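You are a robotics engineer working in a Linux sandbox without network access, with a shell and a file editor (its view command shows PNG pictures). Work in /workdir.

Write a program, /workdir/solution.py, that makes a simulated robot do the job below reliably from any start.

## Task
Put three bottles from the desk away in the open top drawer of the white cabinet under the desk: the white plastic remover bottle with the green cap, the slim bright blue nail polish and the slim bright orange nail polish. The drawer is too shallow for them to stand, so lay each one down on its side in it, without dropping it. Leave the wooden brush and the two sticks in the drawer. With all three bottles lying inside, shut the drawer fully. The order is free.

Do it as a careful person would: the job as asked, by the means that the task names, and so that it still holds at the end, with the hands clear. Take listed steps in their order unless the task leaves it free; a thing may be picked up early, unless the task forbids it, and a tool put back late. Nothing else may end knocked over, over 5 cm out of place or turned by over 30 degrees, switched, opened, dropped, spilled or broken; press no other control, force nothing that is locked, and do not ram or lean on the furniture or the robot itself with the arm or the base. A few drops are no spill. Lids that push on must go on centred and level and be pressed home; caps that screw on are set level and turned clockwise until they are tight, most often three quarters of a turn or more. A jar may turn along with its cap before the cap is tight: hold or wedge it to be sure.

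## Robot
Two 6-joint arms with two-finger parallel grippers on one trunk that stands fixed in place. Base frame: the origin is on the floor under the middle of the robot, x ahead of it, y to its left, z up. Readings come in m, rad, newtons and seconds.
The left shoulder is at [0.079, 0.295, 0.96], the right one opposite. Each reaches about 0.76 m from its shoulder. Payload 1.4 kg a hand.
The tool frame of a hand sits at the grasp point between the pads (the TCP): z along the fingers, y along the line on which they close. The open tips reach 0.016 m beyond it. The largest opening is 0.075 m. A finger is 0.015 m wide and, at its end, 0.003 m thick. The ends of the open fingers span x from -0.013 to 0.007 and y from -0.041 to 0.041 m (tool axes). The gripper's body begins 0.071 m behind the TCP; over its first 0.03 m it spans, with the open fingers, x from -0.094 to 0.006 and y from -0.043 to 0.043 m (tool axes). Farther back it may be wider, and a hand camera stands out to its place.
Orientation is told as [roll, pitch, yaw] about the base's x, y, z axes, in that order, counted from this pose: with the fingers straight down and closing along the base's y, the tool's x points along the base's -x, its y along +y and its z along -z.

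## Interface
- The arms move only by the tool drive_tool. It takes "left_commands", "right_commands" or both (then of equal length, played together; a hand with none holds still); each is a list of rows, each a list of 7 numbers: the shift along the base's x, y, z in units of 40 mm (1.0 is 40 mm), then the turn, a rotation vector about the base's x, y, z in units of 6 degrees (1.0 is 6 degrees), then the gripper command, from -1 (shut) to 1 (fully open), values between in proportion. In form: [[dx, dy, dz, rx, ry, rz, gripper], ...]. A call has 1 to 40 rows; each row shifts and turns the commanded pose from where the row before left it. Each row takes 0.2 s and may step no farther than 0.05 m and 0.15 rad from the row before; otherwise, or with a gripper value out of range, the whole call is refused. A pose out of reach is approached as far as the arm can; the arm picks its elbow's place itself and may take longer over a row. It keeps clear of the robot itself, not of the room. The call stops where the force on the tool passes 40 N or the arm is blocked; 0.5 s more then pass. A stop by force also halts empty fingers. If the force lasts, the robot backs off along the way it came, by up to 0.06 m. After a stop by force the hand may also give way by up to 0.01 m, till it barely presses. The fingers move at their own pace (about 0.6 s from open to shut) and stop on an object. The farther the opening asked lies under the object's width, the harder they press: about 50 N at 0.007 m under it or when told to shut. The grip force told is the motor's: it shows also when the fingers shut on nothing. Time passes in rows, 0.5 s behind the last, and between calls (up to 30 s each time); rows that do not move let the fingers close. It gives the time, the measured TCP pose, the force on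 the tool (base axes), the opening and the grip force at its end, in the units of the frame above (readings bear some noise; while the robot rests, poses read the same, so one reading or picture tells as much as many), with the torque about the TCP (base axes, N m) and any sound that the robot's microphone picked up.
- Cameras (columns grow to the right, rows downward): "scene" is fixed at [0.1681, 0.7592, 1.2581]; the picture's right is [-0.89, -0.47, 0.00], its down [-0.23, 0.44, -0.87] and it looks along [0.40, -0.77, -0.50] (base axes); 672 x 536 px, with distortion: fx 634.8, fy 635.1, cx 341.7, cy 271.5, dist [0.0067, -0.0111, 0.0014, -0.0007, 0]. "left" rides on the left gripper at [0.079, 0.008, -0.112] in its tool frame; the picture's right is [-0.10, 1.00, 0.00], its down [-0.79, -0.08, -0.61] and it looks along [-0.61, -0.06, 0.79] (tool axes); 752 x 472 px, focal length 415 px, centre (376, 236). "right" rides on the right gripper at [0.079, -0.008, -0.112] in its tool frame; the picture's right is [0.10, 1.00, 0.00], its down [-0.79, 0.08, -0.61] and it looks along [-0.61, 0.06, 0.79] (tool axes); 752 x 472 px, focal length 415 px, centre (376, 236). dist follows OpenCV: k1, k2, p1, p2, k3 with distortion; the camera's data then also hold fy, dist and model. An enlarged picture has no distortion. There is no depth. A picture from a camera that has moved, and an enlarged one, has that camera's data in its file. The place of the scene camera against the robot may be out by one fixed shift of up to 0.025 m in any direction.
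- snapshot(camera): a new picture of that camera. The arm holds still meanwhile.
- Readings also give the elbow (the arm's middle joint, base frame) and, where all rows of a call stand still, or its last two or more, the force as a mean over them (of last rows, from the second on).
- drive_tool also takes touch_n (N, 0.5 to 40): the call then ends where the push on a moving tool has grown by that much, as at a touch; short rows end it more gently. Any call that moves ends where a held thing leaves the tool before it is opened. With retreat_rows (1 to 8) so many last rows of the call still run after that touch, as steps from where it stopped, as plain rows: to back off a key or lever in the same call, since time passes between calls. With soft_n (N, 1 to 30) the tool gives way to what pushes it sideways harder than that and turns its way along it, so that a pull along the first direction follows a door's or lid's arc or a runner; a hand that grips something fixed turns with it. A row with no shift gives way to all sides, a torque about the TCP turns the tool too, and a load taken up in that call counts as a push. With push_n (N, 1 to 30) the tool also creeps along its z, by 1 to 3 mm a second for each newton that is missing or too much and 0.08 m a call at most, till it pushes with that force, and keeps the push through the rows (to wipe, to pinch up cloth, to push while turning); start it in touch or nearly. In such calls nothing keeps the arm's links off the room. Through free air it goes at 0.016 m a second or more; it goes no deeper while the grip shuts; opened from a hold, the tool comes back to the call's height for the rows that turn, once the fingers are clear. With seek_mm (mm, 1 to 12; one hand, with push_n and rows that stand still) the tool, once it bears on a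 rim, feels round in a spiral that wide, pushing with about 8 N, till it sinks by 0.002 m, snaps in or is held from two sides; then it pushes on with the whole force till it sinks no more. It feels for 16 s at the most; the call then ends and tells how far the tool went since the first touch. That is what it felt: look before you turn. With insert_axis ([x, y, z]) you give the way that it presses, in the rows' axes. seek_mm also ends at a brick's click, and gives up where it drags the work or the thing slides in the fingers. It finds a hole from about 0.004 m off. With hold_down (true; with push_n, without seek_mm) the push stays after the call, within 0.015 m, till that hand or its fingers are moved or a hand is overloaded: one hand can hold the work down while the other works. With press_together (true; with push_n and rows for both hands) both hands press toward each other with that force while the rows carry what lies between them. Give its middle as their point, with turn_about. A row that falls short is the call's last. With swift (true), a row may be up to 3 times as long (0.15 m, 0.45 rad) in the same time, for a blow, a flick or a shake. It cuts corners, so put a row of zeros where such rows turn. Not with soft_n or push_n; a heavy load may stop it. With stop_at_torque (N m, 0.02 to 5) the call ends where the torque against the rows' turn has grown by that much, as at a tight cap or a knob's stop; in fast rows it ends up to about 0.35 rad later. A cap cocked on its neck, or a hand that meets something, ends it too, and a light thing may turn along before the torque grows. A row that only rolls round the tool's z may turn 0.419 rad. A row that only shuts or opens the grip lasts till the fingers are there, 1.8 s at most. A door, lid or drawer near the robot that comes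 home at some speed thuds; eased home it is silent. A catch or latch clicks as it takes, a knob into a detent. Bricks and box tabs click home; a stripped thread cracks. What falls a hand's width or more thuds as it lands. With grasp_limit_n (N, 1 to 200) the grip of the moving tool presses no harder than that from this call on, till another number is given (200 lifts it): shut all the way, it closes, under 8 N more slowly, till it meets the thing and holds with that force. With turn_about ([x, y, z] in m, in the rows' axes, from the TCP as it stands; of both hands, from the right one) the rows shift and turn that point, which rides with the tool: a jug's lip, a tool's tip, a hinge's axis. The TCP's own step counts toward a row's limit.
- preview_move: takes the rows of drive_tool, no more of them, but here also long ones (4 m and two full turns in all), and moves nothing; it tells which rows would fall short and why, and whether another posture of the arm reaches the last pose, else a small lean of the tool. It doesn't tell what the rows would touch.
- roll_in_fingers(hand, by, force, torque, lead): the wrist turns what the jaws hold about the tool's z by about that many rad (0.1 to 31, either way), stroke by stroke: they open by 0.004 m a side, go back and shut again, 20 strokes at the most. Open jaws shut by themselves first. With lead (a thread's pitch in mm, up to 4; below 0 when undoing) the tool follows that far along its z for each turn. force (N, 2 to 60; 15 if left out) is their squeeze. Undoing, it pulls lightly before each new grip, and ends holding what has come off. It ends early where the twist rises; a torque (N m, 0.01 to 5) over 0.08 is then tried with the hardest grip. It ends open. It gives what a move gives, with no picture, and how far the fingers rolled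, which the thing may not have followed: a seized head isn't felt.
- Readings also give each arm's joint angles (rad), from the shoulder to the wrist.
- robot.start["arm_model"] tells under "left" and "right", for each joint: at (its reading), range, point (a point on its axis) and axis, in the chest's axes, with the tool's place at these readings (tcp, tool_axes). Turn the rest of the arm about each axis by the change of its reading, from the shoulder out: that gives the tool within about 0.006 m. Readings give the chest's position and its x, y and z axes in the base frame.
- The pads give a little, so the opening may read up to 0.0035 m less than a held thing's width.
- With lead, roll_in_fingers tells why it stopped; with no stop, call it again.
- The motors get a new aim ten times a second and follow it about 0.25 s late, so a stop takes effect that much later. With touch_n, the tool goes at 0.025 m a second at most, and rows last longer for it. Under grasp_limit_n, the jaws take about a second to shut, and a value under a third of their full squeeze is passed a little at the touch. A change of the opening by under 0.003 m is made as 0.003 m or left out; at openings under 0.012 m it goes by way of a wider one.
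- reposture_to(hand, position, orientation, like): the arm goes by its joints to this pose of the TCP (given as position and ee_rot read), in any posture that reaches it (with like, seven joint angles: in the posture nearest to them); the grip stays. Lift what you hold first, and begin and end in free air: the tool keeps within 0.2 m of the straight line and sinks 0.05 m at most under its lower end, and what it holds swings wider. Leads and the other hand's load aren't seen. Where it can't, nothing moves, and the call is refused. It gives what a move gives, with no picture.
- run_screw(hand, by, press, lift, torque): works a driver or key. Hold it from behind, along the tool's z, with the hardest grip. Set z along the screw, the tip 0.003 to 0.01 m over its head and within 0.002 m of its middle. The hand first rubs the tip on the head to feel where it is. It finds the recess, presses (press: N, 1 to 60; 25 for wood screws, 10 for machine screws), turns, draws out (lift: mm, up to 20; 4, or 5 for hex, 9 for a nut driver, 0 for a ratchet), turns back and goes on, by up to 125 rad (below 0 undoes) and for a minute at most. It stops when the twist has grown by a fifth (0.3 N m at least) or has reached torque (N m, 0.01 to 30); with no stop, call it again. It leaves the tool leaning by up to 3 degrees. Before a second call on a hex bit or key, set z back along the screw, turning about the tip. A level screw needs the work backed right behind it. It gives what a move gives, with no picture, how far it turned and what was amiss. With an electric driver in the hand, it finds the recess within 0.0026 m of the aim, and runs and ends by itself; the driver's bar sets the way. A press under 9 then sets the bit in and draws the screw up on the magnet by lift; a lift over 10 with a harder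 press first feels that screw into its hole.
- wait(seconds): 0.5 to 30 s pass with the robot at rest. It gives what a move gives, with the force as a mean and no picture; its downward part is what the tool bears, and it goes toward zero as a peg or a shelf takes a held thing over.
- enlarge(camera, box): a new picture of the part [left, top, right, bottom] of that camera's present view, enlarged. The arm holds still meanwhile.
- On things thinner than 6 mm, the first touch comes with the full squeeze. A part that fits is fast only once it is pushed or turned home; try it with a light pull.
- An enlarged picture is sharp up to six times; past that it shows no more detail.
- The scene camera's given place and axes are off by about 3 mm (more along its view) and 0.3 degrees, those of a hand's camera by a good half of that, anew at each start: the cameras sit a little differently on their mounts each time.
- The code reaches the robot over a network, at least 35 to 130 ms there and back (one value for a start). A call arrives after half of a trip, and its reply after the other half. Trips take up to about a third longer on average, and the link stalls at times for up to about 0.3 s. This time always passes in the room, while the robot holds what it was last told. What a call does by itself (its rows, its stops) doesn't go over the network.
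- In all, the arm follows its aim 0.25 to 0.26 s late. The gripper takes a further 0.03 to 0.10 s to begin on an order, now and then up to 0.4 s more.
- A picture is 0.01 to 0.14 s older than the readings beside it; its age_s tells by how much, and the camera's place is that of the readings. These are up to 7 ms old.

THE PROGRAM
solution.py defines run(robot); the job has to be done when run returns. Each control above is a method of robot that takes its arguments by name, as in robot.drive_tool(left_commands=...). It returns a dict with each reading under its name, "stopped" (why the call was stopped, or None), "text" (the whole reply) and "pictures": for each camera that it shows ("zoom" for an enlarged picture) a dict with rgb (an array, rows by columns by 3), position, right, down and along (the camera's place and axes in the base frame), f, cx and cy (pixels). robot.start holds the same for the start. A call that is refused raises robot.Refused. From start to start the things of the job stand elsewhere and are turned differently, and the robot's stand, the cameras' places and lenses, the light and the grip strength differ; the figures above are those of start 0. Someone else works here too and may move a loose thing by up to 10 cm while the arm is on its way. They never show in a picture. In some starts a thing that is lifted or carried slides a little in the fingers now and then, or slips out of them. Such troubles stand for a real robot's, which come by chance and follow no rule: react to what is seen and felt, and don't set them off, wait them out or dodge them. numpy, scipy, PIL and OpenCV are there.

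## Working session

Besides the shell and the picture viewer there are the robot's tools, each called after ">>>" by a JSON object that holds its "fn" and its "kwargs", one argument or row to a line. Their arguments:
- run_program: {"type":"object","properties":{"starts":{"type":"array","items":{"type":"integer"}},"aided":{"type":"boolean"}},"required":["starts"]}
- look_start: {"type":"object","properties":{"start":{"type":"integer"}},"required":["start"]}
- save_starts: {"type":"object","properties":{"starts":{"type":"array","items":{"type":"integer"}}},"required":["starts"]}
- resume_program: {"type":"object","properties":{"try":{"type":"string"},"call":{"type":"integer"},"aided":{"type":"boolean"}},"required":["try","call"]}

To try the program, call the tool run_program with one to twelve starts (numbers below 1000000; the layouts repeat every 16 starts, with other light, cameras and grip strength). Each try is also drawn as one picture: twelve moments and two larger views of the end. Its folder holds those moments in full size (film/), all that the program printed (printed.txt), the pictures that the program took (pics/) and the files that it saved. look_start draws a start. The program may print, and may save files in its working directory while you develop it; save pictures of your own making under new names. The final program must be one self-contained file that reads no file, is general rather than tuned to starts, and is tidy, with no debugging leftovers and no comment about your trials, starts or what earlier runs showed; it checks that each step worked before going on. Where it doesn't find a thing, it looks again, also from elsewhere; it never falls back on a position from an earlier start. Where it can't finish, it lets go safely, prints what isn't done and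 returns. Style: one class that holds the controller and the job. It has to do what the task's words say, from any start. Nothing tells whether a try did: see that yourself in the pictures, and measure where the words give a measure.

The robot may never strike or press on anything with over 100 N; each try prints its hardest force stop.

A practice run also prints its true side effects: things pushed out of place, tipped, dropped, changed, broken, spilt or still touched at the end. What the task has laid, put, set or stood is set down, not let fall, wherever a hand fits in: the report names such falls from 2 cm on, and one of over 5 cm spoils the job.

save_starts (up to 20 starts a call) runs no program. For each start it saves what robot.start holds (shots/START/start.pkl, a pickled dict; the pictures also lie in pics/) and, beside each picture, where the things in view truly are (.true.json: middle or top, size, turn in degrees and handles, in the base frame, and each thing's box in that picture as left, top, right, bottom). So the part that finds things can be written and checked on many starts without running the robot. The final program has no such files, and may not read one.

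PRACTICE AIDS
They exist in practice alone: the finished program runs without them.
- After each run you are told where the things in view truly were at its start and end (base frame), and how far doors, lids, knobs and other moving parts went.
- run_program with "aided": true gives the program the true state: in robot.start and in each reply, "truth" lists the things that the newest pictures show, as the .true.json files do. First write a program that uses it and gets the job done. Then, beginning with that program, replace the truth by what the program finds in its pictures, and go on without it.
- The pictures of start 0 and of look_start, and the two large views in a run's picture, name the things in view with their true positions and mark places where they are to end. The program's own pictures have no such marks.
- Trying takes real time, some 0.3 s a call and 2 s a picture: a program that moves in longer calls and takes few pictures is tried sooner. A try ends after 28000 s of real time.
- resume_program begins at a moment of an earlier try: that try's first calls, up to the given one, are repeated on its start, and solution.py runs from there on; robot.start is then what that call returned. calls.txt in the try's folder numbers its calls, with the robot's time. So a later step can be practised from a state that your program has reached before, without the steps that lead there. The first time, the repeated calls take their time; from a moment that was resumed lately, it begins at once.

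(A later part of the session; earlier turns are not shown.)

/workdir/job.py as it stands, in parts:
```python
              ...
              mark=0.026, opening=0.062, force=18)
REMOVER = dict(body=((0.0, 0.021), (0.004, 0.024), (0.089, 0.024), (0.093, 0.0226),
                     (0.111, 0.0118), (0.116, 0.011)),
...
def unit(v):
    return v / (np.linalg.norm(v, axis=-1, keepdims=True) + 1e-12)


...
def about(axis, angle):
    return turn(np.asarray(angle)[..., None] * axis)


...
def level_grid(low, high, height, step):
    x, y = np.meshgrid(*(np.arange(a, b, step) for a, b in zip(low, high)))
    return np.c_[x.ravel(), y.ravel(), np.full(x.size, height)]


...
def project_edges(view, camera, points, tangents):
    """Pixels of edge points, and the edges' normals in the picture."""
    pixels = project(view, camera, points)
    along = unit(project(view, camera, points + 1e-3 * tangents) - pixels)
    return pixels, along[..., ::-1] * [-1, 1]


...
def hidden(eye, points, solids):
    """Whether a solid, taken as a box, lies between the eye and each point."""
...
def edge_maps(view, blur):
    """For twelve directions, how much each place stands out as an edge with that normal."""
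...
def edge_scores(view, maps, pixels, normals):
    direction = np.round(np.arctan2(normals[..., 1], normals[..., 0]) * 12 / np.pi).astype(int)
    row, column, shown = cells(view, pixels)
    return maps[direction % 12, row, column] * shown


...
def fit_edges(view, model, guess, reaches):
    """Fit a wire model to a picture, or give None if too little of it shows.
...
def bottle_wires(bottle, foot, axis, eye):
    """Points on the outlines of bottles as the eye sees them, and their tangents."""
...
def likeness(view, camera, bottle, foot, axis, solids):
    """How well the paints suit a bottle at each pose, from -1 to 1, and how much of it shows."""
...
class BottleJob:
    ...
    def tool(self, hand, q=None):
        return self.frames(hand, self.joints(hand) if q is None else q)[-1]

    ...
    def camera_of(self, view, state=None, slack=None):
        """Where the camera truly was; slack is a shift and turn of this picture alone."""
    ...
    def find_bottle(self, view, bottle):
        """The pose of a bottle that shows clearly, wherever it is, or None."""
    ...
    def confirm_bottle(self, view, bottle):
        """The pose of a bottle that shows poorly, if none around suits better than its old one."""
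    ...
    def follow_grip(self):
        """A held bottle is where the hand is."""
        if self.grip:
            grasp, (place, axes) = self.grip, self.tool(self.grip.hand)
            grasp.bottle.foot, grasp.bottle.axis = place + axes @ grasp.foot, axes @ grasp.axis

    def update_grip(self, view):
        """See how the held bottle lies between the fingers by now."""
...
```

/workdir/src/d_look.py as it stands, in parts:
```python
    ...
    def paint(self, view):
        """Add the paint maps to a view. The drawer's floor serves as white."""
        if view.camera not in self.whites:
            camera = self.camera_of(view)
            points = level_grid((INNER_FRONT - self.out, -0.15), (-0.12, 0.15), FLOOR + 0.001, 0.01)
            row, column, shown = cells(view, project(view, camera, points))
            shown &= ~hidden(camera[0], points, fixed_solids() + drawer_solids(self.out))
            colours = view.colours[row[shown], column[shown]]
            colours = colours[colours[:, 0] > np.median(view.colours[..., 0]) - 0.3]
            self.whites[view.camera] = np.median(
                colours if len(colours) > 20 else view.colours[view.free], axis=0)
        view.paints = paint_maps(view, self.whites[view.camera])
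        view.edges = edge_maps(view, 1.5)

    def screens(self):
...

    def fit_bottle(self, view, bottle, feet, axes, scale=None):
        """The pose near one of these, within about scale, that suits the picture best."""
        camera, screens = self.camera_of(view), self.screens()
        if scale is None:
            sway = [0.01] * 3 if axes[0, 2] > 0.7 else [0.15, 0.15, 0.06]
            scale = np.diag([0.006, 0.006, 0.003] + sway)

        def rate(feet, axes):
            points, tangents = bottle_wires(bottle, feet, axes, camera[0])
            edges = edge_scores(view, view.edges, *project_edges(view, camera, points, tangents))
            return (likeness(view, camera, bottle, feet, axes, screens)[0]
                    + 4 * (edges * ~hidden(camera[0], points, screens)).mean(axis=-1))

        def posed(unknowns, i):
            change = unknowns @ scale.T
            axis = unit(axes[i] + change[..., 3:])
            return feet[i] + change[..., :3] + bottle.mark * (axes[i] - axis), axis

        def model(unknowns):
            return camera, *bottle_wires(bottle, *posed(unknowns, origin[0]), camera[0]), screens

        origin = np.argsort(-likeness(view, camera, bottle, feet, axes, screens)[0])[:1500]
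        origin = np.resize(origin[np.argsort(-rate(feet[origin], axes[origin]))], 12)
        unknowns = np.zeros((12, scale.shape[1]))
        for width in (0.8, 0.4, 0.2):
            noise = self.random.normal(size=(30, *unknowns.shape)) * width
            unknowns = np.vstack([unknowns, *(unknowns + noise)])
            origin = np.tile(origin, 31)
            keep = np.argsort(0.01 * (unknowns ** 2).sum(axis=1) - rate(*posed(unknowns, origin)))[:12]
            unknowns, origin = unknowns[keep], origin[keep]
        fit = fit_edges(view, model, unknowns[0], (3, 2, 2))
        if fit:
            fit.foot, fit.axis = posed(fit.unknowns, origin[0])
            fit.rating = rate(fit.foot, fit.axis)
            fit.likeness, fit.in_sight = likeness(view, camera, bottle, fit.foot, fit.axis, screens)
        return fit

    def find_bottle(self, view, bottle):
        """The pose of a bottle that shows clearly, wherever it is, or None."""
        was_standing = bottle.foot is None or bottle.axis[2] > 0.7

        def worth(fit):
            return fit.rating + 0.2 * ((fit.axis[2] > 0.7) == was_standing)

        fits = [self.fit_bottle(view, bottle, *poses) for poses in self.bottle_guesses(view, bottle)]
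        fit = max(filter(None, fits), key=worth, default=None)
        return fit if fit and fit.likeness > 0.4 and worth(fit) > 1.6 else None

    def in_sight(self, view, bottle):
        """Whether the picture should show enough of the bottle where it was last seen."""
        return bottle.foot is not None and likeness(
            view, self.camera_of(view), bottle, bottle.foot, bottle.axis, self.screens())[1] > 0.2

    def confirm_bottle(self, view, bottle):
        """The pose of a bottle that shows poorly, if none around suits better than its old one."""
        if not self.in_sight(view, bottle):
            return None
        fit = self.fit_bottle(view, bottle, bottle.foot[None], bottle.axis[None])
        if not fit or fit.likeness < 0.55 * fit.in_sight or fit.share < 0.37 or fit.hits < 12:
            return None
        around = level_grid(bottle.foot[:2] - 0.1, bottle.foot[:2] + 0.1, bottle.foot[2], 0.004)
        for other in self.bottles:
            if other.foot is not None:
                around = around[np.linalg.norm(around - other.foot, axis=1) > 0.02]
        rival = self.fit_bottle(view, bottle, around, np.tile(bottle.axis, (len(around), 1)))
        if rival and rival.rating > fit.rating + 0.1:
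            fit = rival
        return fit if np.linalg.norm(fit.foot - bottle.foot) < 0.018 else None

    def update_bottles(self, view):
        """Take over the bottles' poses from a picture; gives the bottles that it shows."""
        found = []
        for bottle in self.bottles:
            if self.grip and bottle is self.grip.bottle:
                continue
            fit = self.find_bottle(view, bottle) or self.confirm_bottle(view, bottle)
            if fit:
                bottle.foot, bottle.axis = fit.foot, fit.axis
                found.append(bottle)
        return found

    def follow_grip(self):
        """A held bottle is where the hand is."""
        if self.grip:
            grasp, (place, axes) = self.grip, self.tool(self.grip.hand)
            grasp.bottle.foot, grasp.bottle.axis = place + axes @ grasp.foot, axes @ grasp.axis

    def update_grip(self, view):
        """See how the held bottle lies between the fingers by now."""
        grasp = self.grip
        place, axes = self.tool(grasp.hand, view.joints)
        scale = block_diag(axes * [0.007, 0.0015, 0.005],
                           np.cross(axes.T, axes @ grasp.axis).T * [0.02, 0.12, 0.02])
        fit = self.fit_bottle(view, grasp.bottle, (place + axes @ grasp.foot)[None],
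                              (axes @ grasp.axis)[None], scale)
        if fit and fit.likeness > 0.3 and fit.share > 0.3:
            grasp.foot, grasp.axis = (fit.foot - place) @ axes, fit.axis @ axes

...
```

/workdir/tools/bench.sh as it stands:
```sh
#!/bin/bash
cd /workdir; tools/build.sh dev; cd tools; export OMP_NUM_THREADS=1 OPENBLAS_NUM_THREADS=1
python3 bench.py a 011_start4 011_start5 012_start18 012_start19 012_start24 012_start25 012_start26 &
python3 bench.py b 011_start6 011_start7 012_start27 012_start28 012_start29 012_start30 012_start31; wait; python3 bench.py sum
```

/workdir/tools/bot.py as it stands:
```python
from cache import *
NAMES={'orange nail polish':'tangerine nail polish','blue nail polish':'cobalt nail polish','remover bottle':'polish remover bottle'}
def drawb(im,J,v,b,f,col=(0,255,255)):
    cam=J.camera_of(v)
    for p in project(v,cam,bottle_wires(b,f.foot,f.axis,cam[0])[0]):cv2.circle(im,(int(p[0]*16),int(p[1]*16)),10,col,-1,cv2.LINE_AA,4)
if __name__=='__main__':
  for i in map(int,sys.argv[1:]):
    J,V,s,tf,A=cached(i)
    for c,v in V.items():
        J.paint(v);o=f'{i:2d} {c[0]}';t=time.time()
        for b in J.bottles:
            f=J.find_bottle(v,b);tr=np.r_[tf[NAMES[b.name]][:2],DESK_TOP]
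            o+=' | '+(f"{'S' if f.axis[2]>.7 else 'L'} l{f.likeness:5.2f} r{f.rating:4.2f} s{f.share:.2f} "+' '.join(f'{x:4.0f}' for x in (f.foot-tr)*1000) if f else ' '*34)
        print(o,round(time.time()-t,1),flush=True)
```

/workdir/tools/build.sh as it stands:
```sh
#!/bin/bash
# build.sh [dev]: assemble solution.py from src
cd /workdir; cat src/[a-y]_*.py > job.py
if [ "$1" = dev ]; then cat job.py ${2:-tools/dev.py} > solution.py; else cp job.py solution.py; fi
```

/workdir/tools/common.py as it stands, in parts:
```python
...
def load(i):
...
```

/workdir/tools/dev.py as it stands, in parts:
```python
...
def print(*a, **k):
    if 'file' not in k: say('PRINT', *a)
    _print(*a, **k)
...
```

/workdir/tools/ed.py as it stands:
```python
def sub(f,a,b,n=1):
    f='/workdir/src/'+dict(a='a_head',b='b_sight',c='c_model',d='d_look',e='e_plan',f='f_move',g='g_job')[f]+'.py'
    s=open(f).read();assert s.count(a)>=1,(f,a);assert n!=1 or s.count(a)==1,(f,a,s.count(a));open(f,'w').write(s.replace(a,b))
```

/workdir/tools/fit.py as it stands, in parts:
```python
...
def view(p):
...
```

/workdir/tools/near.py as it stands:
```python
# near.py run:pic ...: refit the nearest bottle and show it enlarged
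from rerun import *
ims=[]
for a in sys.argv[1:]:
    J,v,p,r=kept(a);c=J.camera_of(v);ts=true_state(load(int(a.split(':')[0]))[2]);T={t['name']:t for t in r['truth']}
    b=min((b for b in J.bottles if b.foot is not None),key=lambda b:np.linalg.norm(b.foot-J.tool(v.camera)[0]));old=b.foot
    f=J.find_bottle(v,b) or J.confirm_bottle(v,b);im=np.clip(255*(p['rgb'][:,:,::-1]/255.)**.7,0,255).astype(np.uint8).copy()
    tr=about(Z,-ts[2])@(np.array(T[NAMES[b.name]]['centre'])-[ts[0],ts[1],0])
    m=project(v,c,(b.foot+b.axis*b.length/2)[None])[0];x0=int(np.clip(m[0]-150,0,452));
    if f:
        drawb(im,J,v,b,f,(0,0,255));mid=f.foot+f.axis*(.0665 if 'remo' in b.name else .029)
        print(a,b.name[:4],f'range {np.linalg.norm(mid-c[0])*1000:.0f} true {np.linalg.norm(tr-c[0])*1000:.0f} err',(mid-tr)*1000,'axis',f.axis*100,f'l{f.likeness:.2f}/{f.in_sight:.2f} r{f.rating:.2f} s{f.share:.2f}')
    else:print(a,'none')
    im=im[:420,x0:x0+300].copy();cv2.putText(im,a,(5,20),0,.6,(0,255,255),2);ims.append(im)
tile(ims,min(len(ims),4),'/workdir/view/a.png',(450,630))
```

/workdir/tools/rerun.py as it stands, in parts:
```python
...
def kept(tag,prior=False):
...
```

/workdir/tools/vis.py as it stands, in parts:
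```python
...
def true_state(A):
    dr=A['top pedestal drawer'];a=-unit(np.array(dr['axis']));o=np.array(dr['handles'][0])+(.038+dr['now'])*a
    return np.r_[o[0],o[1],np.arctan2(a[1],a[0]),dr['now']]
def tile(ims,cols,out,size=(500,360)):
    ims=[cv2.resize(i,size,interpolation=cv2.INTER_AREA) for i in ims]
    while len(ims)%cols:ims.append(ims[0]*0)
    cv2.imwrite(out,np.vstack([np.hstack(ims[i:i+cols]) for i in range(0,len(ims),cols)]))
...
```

View /workdir/view/a.png

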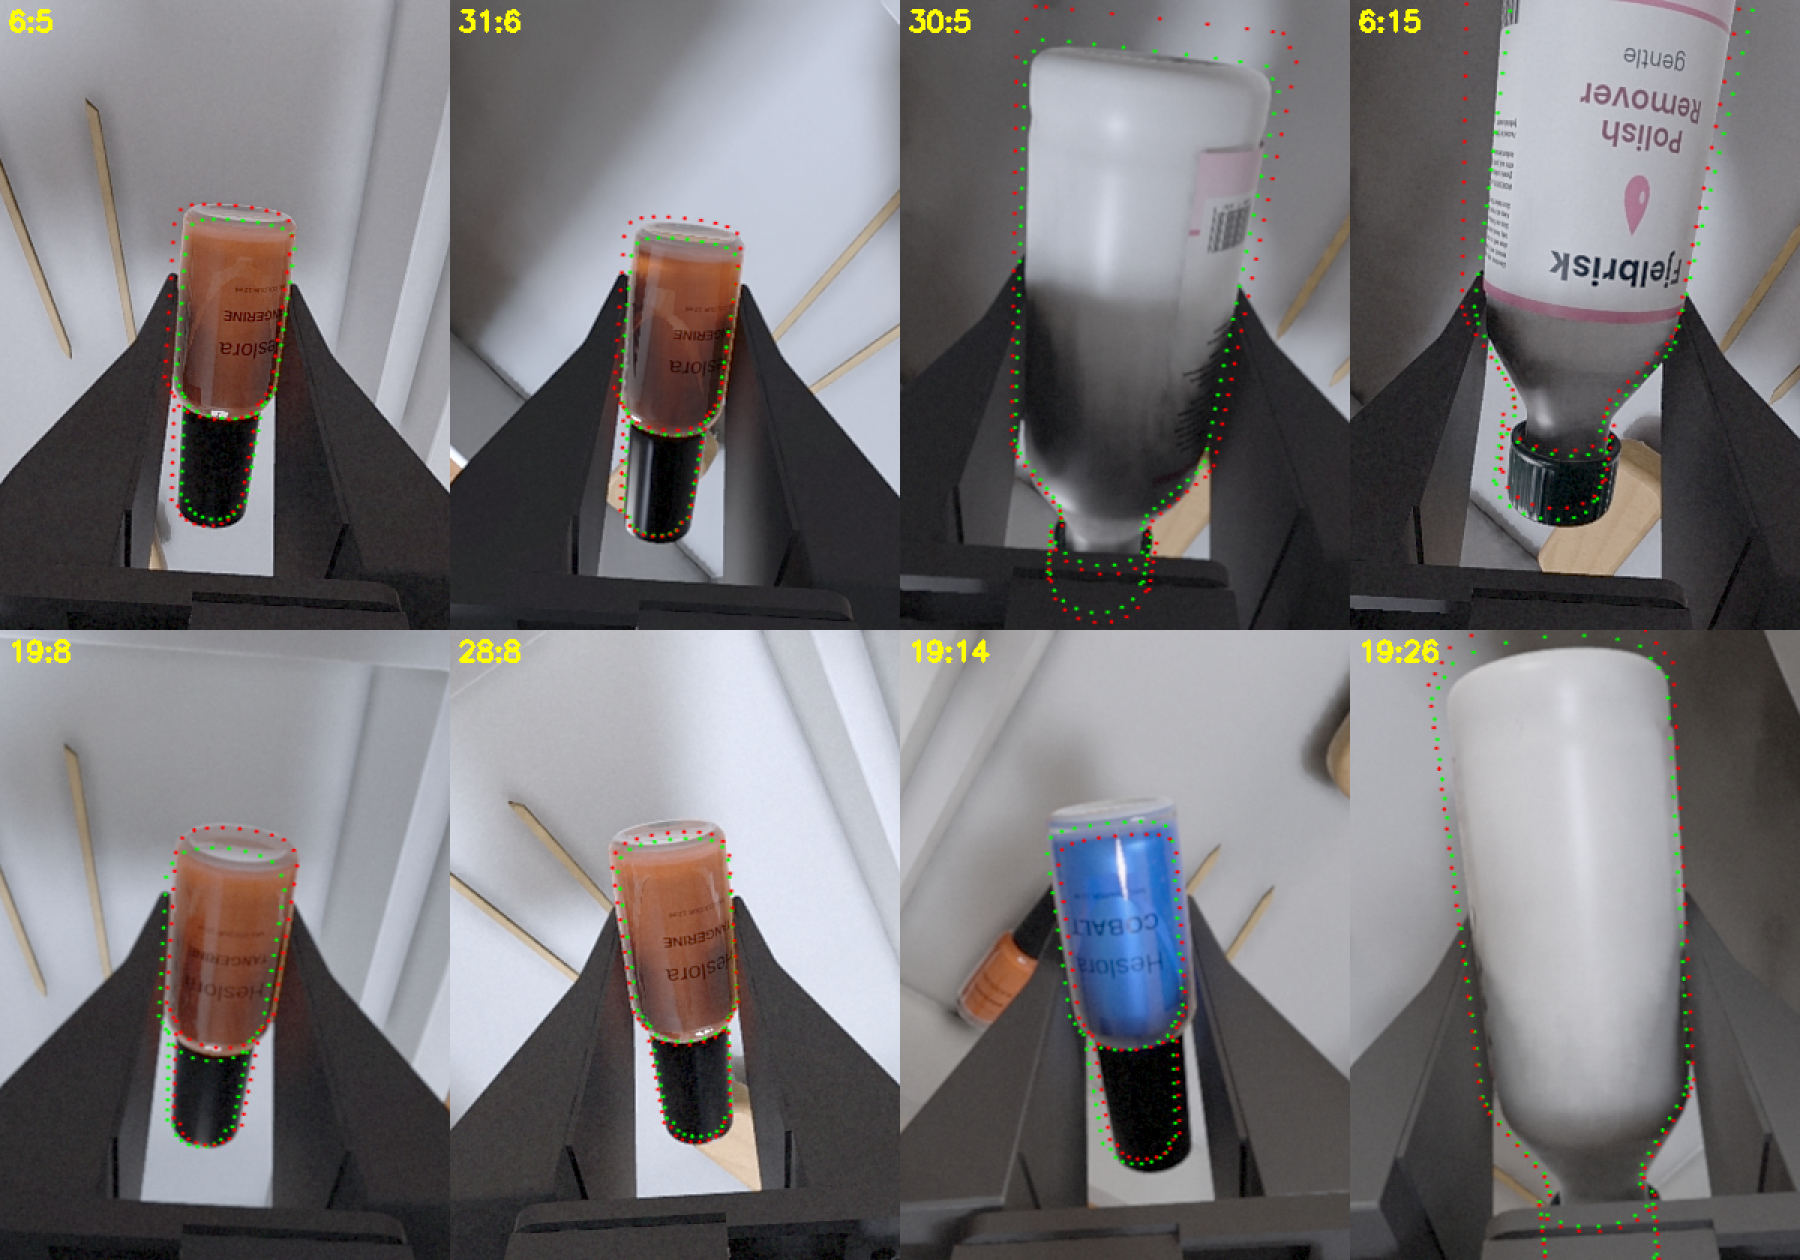

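```bash
cd /workdir/tools; ./bench.sh >/dev/null; cat > bb.py <<'E'
# bb.py part: bottle fits at close range against the truth
from rerun import *
runs=[4,5,6,7,18,19,24,25,26,27,28,29,30,31]
ang=lambda a:np.degrees(np.arctan2(-a[2],-a[0]))
def cases(i):
    run=('012_start' if i>7 else '011_start')+str(i);ts=true_state(load(i)[2]);rng=np.random.default_rng(i)
    for n in pickle.load(open(f'/tmp/keep_{run}.pkl','rb')):
        J,v,p,r=kept(f'{i}:{n}');T={t['name']:t for t in r['truth'] or []};c=J.camera_of(v);pl,ax=J.tool(v.camera,v.joints)
        if J.out<.1:continue
        b=J.grip.bottle if J.grip else min((b for b in J.bottles if b.foot is not None),key=lambda b:np.linalg.norm(b.foot-pl))
        t=T.get(NAMES[b.name]);h=.0665 if 'remo' in b.name else .029
        if not t:continue
        mid=about(Z,-ts[2])@(np.array(t['centre'])-[ts[0],ts[1],0]);tag=f'{i}:{n}'
        if J.grip:
            g=J.grip;el=np.radians(90-t['tilt']);a=(unit((ax@g.axis)*[1,1,0])*np.cos(el)+Z*np.sin(el))@ax;m=(mid-pl)@ax
            err=lambda:np.r_[((g.foot+h*g.axis-m)*1000)[[0,2]],ang(g.axis)-ang(a)]
            f0,a0=g.foot,g.axis;e0=err();J.update_grip(v);e1=err()
            R=about(Y,rng.normal()*.15);g.foot,g.axis=R@f0+a0*rng.normal()*.008,R@a0;e2=err();J.follow_grip();J.update_grip(v)
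            yield('held',tag,b.name[0],e0,e1,e2,err())
        elif np.linalg.norm(mid-c[0])<.26 and t['tilt']<10:
            f=J.find_bottle(v,b);how='f'
            if not f:f=J.confirm_bottle(v,b);how='c'
            yield('near',tag,b.name[0],how if f else '-',f and (np.linalg.norm(f.foot+h*f.axis-c[0])-np.linalg.norm(mid-c[0]))*1000,bool(r and True),f and np.linalg.norm(f.foot+h*f.axis-mid)*1000)
if sys.argv[1]=='sum':
    R=sum((pickle.load(open(f'/tmp/bb{k}.pkl','rb')) for k in(0,1)),[]);rms=lambda a:np.sqrt((np.array(a)**2).mean(0))
    for k in'obr':
        H=[r for r in R if r[0]=='held' and r[2]==k];print('held',k,len(H),'assumed',rms([r[3] for r in H]),'fit',rms([r[4] for r in H]),'mean',np.mean([r[4] for r in H],0),'| slid',rms([r[5] for r in H]),'fit',rms([r[6] for r in H]))
        print('    worst',*[f"{r[1]}{np.round(r[j]).astype(int)}" for r,j in sorted(((r,j) for r in H for j in(4,6)),key=lambda x:-np.linalg.norm(x[0][x[1]]))[:4]])
    for k in'obr':
        N=[r for r in R if r[0]=='near' and r[2]==k];e=[r[4] for r in N if r[3]!='-'];print('near',k,len(N),'confirmed',sum(r[3]=='c' for r in N),'missed',[r[1] for r in N if r[3]=='-'],f'range err mean {np.mean(e):.1f} sd {np.std(e):.1f}',[f'{r[1]}:{r[4]:.0f}' for r in N if r[3]!='-' and abs(r[4]-np.mean(e))>7])
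else:pickle.dump([c for i in runs[int(sys.argv[1])::2] for c in cases(i)],open(f'/tmp/bb{sys.argv[1]}.pkl','wb'))
E
cat > bb.sh <<'E'
#!/bin/bash
cd /workdir; tools/build.sh dev; cd tools; export OMP_NUM_THREADS=1 OPENBLAS_NUM_THREADS=1
python3 bb.py 0 & python3 bb.py 1; wait; python3 bb.py sum | sed -E 's/\[ +/[/g; s/ +/ /g'
E
chmod +x bb.sh; time ./bb.sh
```

```text
held o 14 assumed [4.3 4.5 0.6] fit [6. 4.7 3.2] mean [5.4 -4. 2.3] | slid [10.1 5.1 8.1] fit [9.2 5.5 7.1]
 worst 26:5[28 2 16] 6:5[-8 -12 -10] 24:6[3 -9 -7] 31:6[9 -7 -1]
held b 16 assumed [4.3 4.1 0.9] fit [4.8 4.1 2.2] mean [3.2 -2.9 0.8] | slid [8.6 4.7 9.6] fit [6.7 4.7 8.8]
 worst 6:10[3 -5 21] 30:15[-16 -9 2] 18:15[-2 -4 -17] 27:10[15 -3 -8]
held r 13 assumed [5.4 5.2 3. ] fit [5.4 4.9 3. ] mean [3.7 -3.4 -1.7] | slid [8.2 7.4 9.6] fit [8.1 7.2 9.6]
 worst 26:15[15 -13 -12] 6:15[-2 -14 -18] 4:14[2 -10 -17] 30:5[0 -8 -15]
near o 29 confirmed 3 missed [] range err mean 1.6 sd 4.7 ['24:4:12', '28:6:-7', '19:7:-6', '27:4:9', '31:5:-7']
near b 34 confirmed 8 missed ['24:10', '31:21', '31:24', '31:25'] range err mean 2.7 sd 3.3 ['27:9:10']
near r 32 confirmed 6 missed [] range err mean -2.1 sd 3.2 []
real	1m2.072s
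user	1m54.594s
sys	0m1.153s
```

```bash
cd /workdir/tools; python3 - <<'E'
from ed import sub
s=open('../src/d_look.py').read()
a=s.index('    def fit_bottle');b=s.index('    def find_bottle')
s=s[:a]+'''    def fit_bottle(self, view, bottle, feet, axes, scale=None):
        """The pose near one of these, within about scale, that suits the picture best."""
        camera, screens = self.camera_of(view), self.screens()
        order = np.argsort(-likeness(view, camera, bottle, feet, axes, screens)[0])[:1500]
        near = np.linalg.norm(feet[order[0]] - camera[0]) < 0.3
        if scale is None:
            sway = [0.015 if near else 0.01] * 3 if axes[0, 2] > 0.7 else [0.15, 0.15, 0.06]
            scale = np.diag([0.008, 0.008, 0.005 if near else 0.003] + sway)

        def rate(feet, axes, coarse=False):
            points, tangents = bottle_wires(bottle, feet, axes, camera[0])
            maps = view.coarse_edges if coarse else view.edges
            edges = edge_scores(view, maps, *project_edges(view, camera, points, tangents))
            return (likeness(view, camera, bottle, feet, axes, screens)[0]
                    + 4 * (edges * ~hidden(camera[0], points, screens)).mean(axis=-1))

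        def posed(unknowns, i):
            change = unknowns @ scale.T
            axis = unit(axes[i] + change[..., 3:])
            return feet[i] + change[..., :3] + bottle.mark * (axes[i] - axis), axis

        def worth(unknowns, i, coarse=False):
            return rate(*posed(unknowns, i), coarse) - 0.01 * (unknowns ** 2).sum(axis=-1)

        def polish(guess, i):
            def model(unknowns):
                return camera, *bottle_wires(bottle, *posed(unknowns, i), camera[0]), screens

            fit = fit_edges(view, model, guess, (3, 2, 2))
            if fit:
                fit.foot, fit.axis = posed(fit.unknowns, i)
                fit.rating, fit.worth = rate(fit.foot, fit.axis), worth(fit.unknowns, i)
                fit.likeness, fit.in_sight = likeness(view, camera, bottle, fit.foot, fit.axis, screens)
            return fit

        origin = np.resize(order[np.argsort(-rate(feet[order], axes[order], near))], 10)
        best = np.zeros((10, 6))
        for width in (0.9, 0.6, 0.4, 0.25, 0.12):
            guesses = best + np.vstack([0 * best[None], width * self.random.normal(size=(30, 10, 6))])
            best = guesses[worth(guesses, origin, near and width > 0.3).argmax(axis=0), np.arange(10)]
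        fits = [polish(best[k], origin[k]) for k in np.argsort(-worth(best, origin))[:4]]
        return max(filter(None, fits), key=lambda fit: fit.worth, default=None)

'''+s[b:]
open('../src/d_look.py','w').write(s)
sub('d',"        view.edges = edge_maps(view, 1.5)\n","        view.edges, view.coarse_edges = edge_maps(view, 1.5), 2.5 * edge_maps(view, 4)\n")
sub('d',"if fit and fit.likeness > 0.3 and fit.share > 0.3:","if fit and fit.share > 0.3:")
sub('a',"(0.004, 0.024), (0.089, 0.024), (0.093, 0.0226),","(0.004, 0.0235), (0.089, 0.0235), (0.093, 0.0224),")
E
time ./bb.sh; python3 held.py 6:5 31:6 30:5 6:15 19:8 28:8 19:14 19:26
```

```text
held o 14 assumed [4.3 4.5 0.6] fit [5.7 4.7 3. ] mean [5.1 -4. 2.4] | slid [10.1 5.1 8.1] fit [6.8 4.8 7.5]
 worst 26:5[18 -4 19] 6:5[3 -10 -9] 24:6[5 -8 -8] 31:6[8 -8 -1]
held b 16 assumed [4.3 4.1 0.9] fit [4.3 4.1 2.1] mean [2.9 -2.9 1.1] | slid [8.6 4.7 9.6] fit [6.1 4.2 8.2]
 worst 6:10[3 -5 21] 27:10[18 -2 -10] 18:15[0 -5 -13] 5:15[5 -7 -8]
held r 13 assumed [5.4 5.2 3. ] fit [2.7 2.7 2.5] mean [0.1 -0.5 1. ] | slid [8.2 7.4 9.6] fit [4.9 5.6 7. ]
 worst 26:15[7 -15 -11] 18:5[14 4 6] 30:5[-1 -6 -13] 6:15[-2 -7 -11]
near o 29 confirmed 2 missed [] range err mean 2.3 sd 4.8 ['24:4:13', '26:3:-5', '5:3:11', '19:6:-6', '19:7:-5', '31:5:-5']
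near b 34 confirmed 8 missed ['4:22', '24:10', '31:24', '31:25'] range err mean 3.5 sd 3.5 []
near r 32 confirmed 6 missed [] range err mean -3.1 sd 4.2 ['30:3:6', '30:4:4']
6:5 oran true 16 [-5  3 11] assumed 15 [0 0 3] fit 15 [2 1 3]
31:6 oran true 17 [-12   1  10] assumed 16 [-3  0  3] fit 16 [-4  1  2]
30:5 remo true 11 [-6  0  5] assumed 10 [ 1  0 -2] fit 14 [-6  0  4]
6:15 remo true 19 [23  4 21] assumed 10 [30  0 11] fit 14 [26  1 13]
19:8 oran true 5 [-4 -1  2] assumed 5 [0 0 2] fit 9 [2 1 1]
28:8 oran true 11 [-4  0  9] assumed 10 [0 0 4] fit 13 [3 1 3]
19:14 blue true 16 [ 6  0 -4] assumed 15 [0 0 2] fit 17 [1 0 1]
19:26 remo true 26 [-3 -1  1] assumed 26 [ 0  0 -1] fit 27 [-4  1  2]
real	1m45.258s
user	3m12.072s
sys	0m1.691s
```

```bash
cd /workdir/tools; python3 - <<'E'
from ed import sub
sub('a',"""POLISH = dict(body=((0.005, 0.0112), (0.008, 0.0123), (0.043, 0.0123), (0.047, 0.0105)),
              cap=((0.048, 0.0098), (0.077, 0.0087), (0.079, 0.007)),
""","""POLISH = dict(body=((0.0, 0.0115), (0.003, 0.0124), (0.043, 0.0124), (0.047, 0.0105)),
              cap=((0.048, 0.0098), (0.077, 0.0087), (0.079, 0.007)), bands=[(0.0055, 0.0115)],
""")
sub('a',"(0.136, 0.013)),\n","(0.136, 0.013)), bands=[],\n")
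sub('b','''    for (height, radius), far in ((bottle.body[0], ahead < 0), (bottle.cap[0], 0 * ahead),
                                  (bottle.cap[-1], ahead > bottle.length)):
''','''    ends = [(bottle.body[0], ahead < 0), (bottle.cap[-1], ahead > bottle.length)]
    for (height, radius), far in ends + [(ring, 0 * ahead) for ring in (bottle.cap[0], *bottle.bands)]:
''')
sub('b',"np.linspace(0.12, 0.88, 16)","np.linspace(0.18, 0.88, 16)")
E
time ./bb.sh; python3 held.py 6:5 31:6 26:5 24:6 19:8 28:8 19:14 27:10
```

```text
held o 14 assumed [4.3 4.5 0.6] fit [3.3 4. 2.1] mean [2.5 -2.9 1.2] | slid [10.1 5.1 8.1] fit [4.8 4.4 6.2]
 worst 26:5[14 -3 16] 6:5[2 -9 -9] 24:6[3 -7 -8] 31:6[6 -8 -2]
held b 16 assumed [4.3 4.1 0.9] fit [3.6 3.7 1.9] mean [1.6 -2.5 1.5] | slid [8.6 4.7 9.6] fit [3.6 4.2 7.6]
 worst 6:10[3 -5 21] 18:15[2 -4 -15] 27:10[6 -5 -9] 19:14[-7 7 -4]
held r 13 assumed [5.4 5.2 3. ] fit [4.5 3.2 2.7] mean [1.5 0.3 1.2] | slid [8.2 7.4 9.6] fit [4.9 5.8 7. ]
 worst 26:15[7 -16 -12] 18:5[14 4 6] 30:5[-2 -6 -13] 6:15[-2 -7 -11]
near o 29 confirmed 3 missed [] range err mean 2.4 sd 7.1 ['4:6:17', '24:4:28', '28:3:-5', '28:6:-8', '19:6:-6', '19:7:-5', '31:5:-6']
near b 34 confirmed 10 missed ['4:22', '29:20', '31:21', '31:24', '31:25'] range err mean 4.3 sd 6.5 ['25:11:-3', '29:17:34']
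near r 32 confirmed 6 missed [] range err mean -3.4 sd 3.8 ['24:18:-11', '30:3:5']
6:5 oran true 16 [-5  3 11] assumed 15 [0 0 3] fit 13 [-1  1  4]
31:6 oran true 17 [-12   1  10] assumed 16 [-3  0  3] fit 15 [-5  1  2]
26:5 oran true 11 [-5  1  5] assumed 10 [0 0 3] fit 13 [-2  1  3]
24:6 oran true 5 [-2  5  8] assumed 5 [2 0 2] fit 7 [3 1 2]
19:8 oran true 5 [-4 -1  2] assumed 5 [0 0 2] fit 7 [-2  0  2]
28:8 oran true 11 [-4  0  9] assumed 10 [0 0 4] fit 12 [-1  0  5]
19:14 blue true 16 [ 6  0 -4] assumed 15 [0 0 2] fit 17 [-3  1  1]
27:10 blue true 16 [-5  2  8] assumed 15 [0 0 3] fit 16 [-3  0  4]
real	2m29.985s
user	4m28.859s
sys	0m2.822s
```

View /workdir/view/a.png

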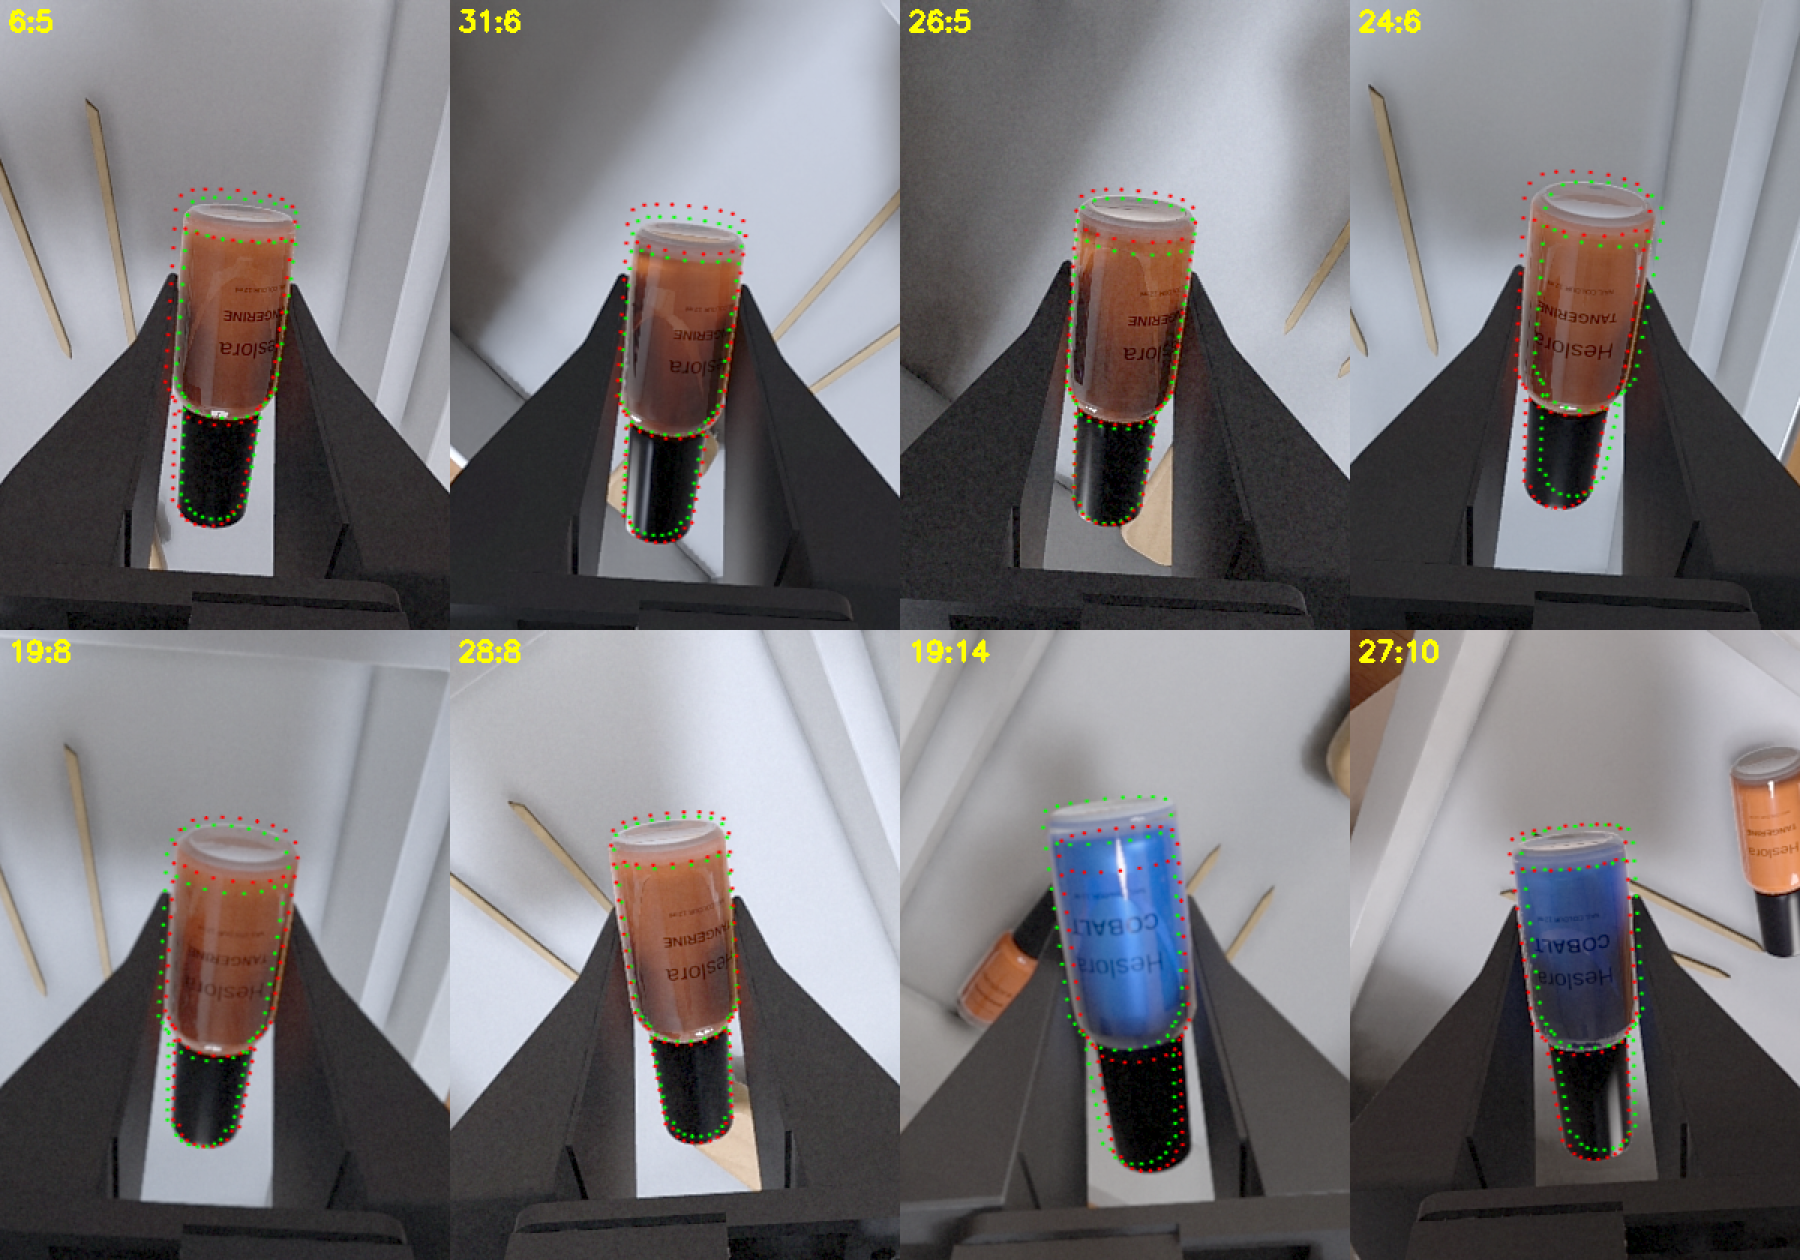

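```bash
cd /workdir/tools; export OMP_NUM_THREADS=1 OPENBLAS_NUM_THREADS=1; python3 - <<'E'
s=open('near.py').read()
s=s.replace("f=J.find_bottle(v,b) or J.confirm_bottle(v,b);","f=J.find_bottle(v,b) or J.confirm_bottle(v,b);ok=bool(f);f=f or J.fit_bottle(v,b,b.foot[None],b.axis[None]);")
s=s.replace("print(a,b.name[:4],","print(a,'ok' if ok else 'REJ',b.name[:4],")
s=s.replace("    m=project","    im[v.paints[b.colour]>.5]=im[v.paints[b.colour]>.5]//2+np.array([0,127,0],np.uint8) if 'M' in os.environ else im[v.paints[b.colour]>.5]\n    m=project").replace("ims=[]","import os;ims=[]")
open('near.py','w').write(s)
E
python3 near.py 4:6 24:4 29:17 4:22 29:20 31:21 31:24 31:25
```

```text
4:6 ok oran range 213 true 197 err [16.1 -3.4  7. ] axis [ -0.2  -0.  100. ] l0.81/0.87 r1.68 s0.70
24:4 ok oran range 234 true 206 err [26.5 -0.7  9.9] axis [ -0.1   0.2 100. ] l0.97/0.98 r1.63 s0.66
29:17 ok blue range 232 true 198 err [32.6 -3.6 11.3] axis [ -0.    0.7 100. ] l0.95/1.00 r1.67 s0.73
4:22 REJ blue range 185 true 184 err [1.6 3.5 2.2] axis [ -0.  -0. 100.] l0.13/0.25 r0.53 s0.74
29:20 REJ blue range 205 true 199 err [ 6.   0.8 -0.2] axis [ -0.1   0.2 100. ] l0.43/0.72 r1.36 s0.85
31:21 REJ blue range 204 true 203 err [ 1.7 -0.3  0.3] axis [  0.1  -0.3 100. ] l0.12/0.25 r0.73 s0.69
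31:24 REJ blue range 202 true 203 err [0.5 4.3 0.6] axis [  0.1  -0.1 100. ] l0.12/0.20 r0.45 s0.69
31:25 none
```

View /workdir/view/a.png

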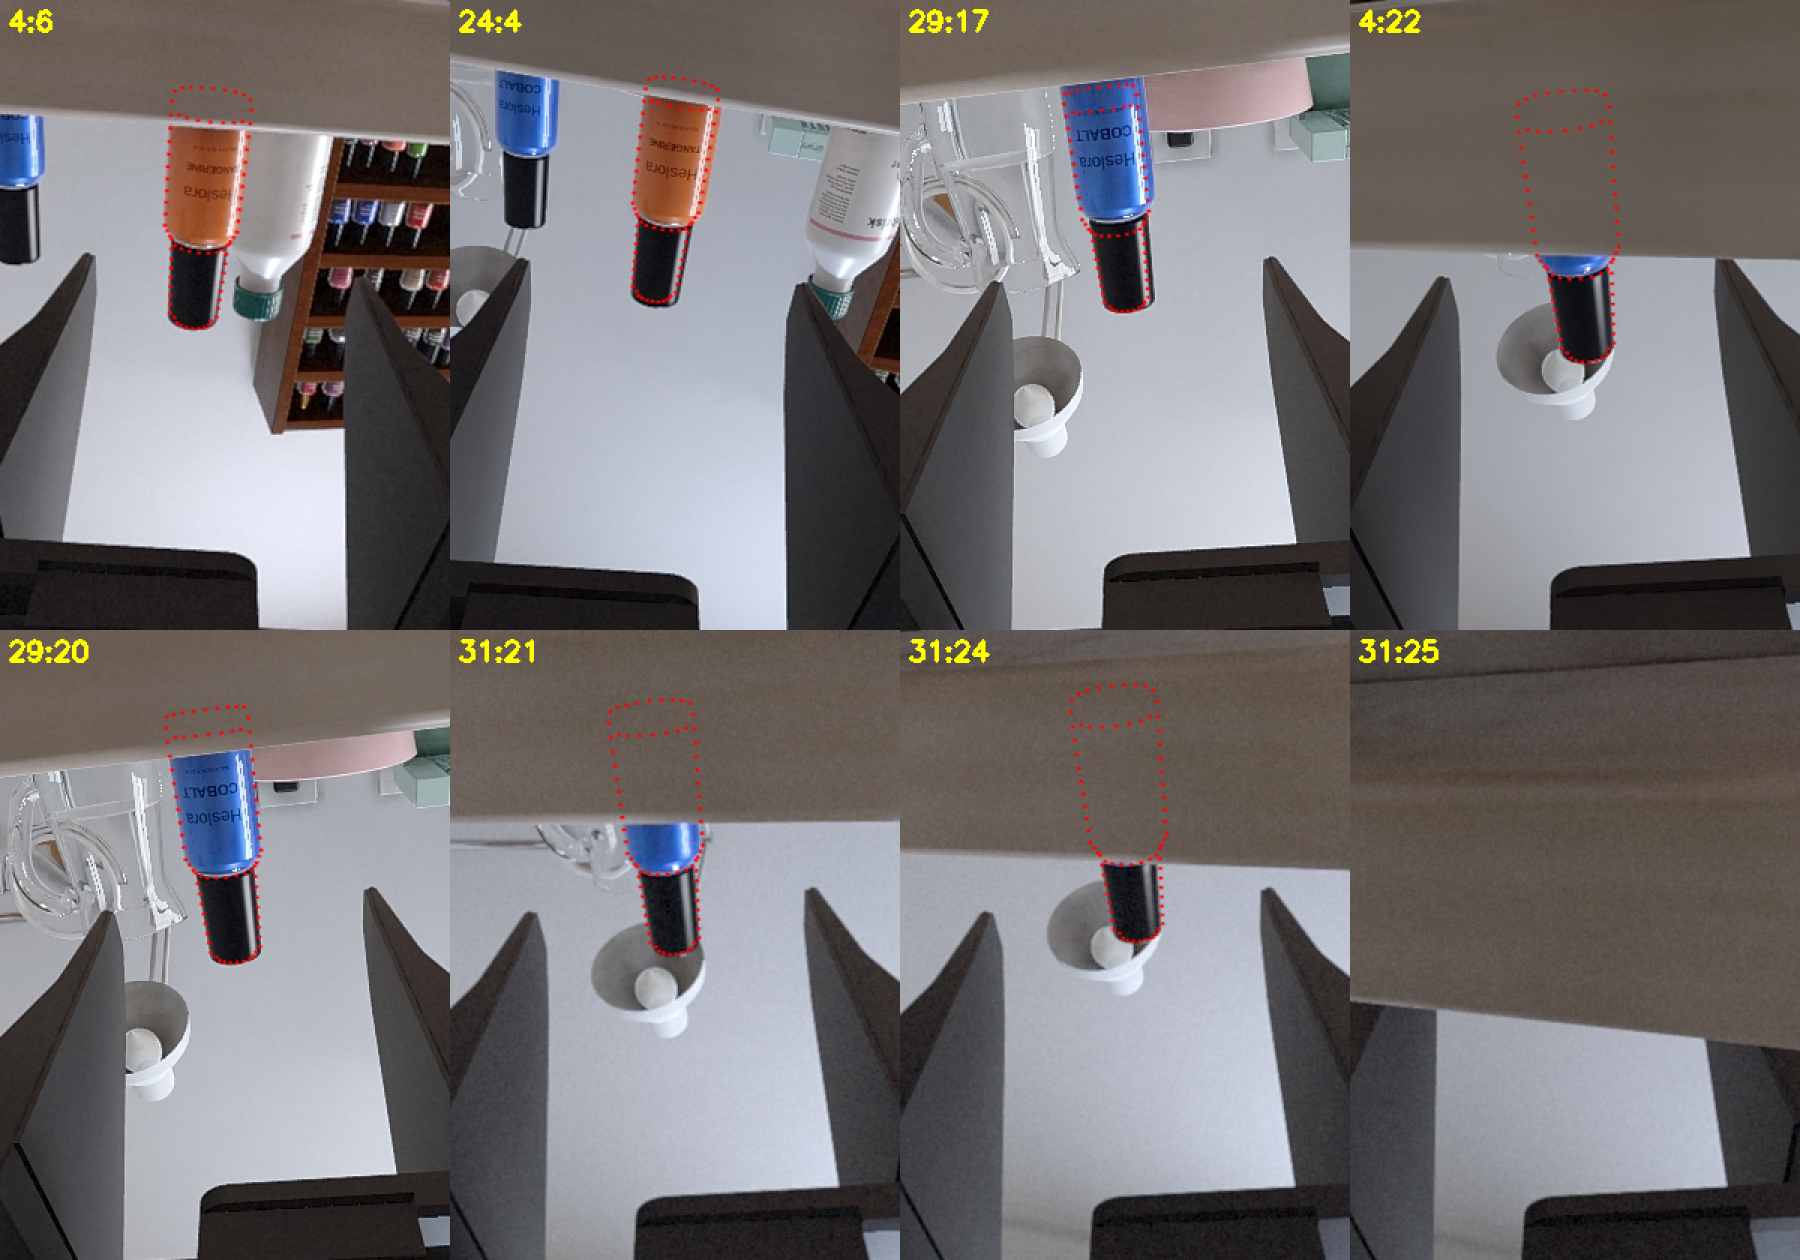

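```bash
cd /workdir/tools; python3 - <<'E'
from ed import sub
sub('a',"(0.004, 0.0235), (0.089, 0.0235), (0.093, 0.0224),","(0.004, 0.024), (0.089, 0.024), (0.093, 0.0226),")
sub('d','''        if scale is None:
            sway = [0.015 if near else 0.01] * 3 if axes[0, 2] > 0.7 else [0.15, 0.15, 0.06]
            scale = np.diag([0.008, 0.008, 0.005 if near else 0.003] + sway)
''','''        if scale is None:
            sway = [0.012] * 3 if axes[0, 2] > 0.7 else [0.2, 0.2, 0.06]
            scale = np.diag([0.009, 0.009, 0.003] + sway)
''')
sub('d',"coarse) - 0.01 * (unknowns ** 2)","coarse) - 0.025 * (unknowns ** 2)")
s=open('../src/d_look.py').read()
a=s.index('    def confirm_bottle');b=s.index('    def follow_grip')
s=s[:a]+'''    def confirm_bottle(self, view, bottle):
        """The pose of a bottle near its old one, however little shows, unless another suits better."""
        if not self.in_sight(view, bottle):
            return None
        fit = self.fit_bottle(view, bottle, bottle.foot[None], bottle.axis[None])
        if not fit or fit.likeness < 0.35 * fit.in_sight or fit.share < 0.4 or fit.hits < 12:
            return None
        around = level_grid(bottle.foot[:2] - 0.1, bottle.foot[:2] + 0.1, bottle.foot[2], 0.004)
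        for other in self.bottles:
            if other.foot is not None:
                around = around[np.linalg.norm(around - other.foot, axis=1) > 0.02]
        rival = self.fit_bottle(view, bottle, around, np.tile(bottle.axis, (len(around), 1)))
        if rival and rival.worth > fit.worth + 0.15:
            return rival if np.linalg.norm(rival.foot - fit.foot) < 0.012 else None
        return fit

    def update_bottles(self, view):
        """Take over the bottles' poses from a picture; gives the bottles that it shows."""
        found = []
        for bottle in self.bottles:
            if self.grip and bottle is self.grip.bottle:
                continue
            old, new = self.confirm_bottle(view, bottle), self.find_bottle(view, bottle)
            fit = old if old and (not new or new.worth < old.worth + 0.1) else new
            if fit:
                bottle.foot, bottle.axis = fit.foot, fit.axis
                found.append(bottle)
        return found

'''+s[b:]
open('../src/d_look.py','w').write(s)
s=open('bb.py').read()
s=s.replace("""            f=J.find_bottle(v,b);how='f'
            if not f:f=J.confirm_bottle(v,b);how='c'
""","""            b.foot=mid-h*Z+rng.normal(size=3)*[.004,.004,.001]+(J.camera_of(v)[0]-kept(tag,True)[0].camera_of(v)[0])*0;b.axis=Z
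            if not J.in_sight(v,b):continue
            old,new=J.confirm_bottle(v,b),J.find_bottle(v,b);f=old if old and (not new or new.worth<old.worth+.1) else new;how='c' if f is old else 'f'
""").replace("+(J.camera_of(v)[0]-kept(tag,True)[0].camera_of(v)[0])*0","")
open('bb.py','w').write(s)
E
time ./bb.sh
```

```text
held o 14 assumed [4.3 4.5 0.6] fit [4.2 4.3 2. ] mean [3.1 -3.1 1.6] | slid [7.4 5.2 5.4] fit [4.1 4.9 3. ]
 worst 31:6[9 -9 -2] 24:6[7 -10 -1] 6:5[9 -9 0] 31:6[8 -8 0]
held b 16 assumed [4.3 4.1 0.9] fit [3.6 3.7 2.1] mean [1.6 -2.5 1.6] | slid [9.3 4.7 10. ] fit [6.9 3.3 9.6]
 worst 24:11[15 -2 -24] 29:49[1 -4 -22] 27:10[20 -2 -3] 19:14[-8 6 -16]
held r 13 assumed [5.4 5.2 3. ] fit [3.8 3.5 3.1] mean [0.2 0.9 1.9] | slid [11.9 5.5 7.3] fit [9.3 4.3 6.4]
 worst 5:10[21 0 -3] 4:14[-14 -1 10] 7:15[-7 7 12] 27:18[10 8 -4]
near o 29 confirmed 27 missed [] range err mean 0.7 sd 3.5 []
near b 33 confirmed 32 missed ['31:24'] range err mean 2.2 sd 2.6 []
near r 32 confirmed 27 missed [] range err mean -2.3 sd 3.6 ['18:4:7', '24:15:-11', '24:18:-10']
real	2m34.447s
user	4m51.698s
sys	0m2.272s
```

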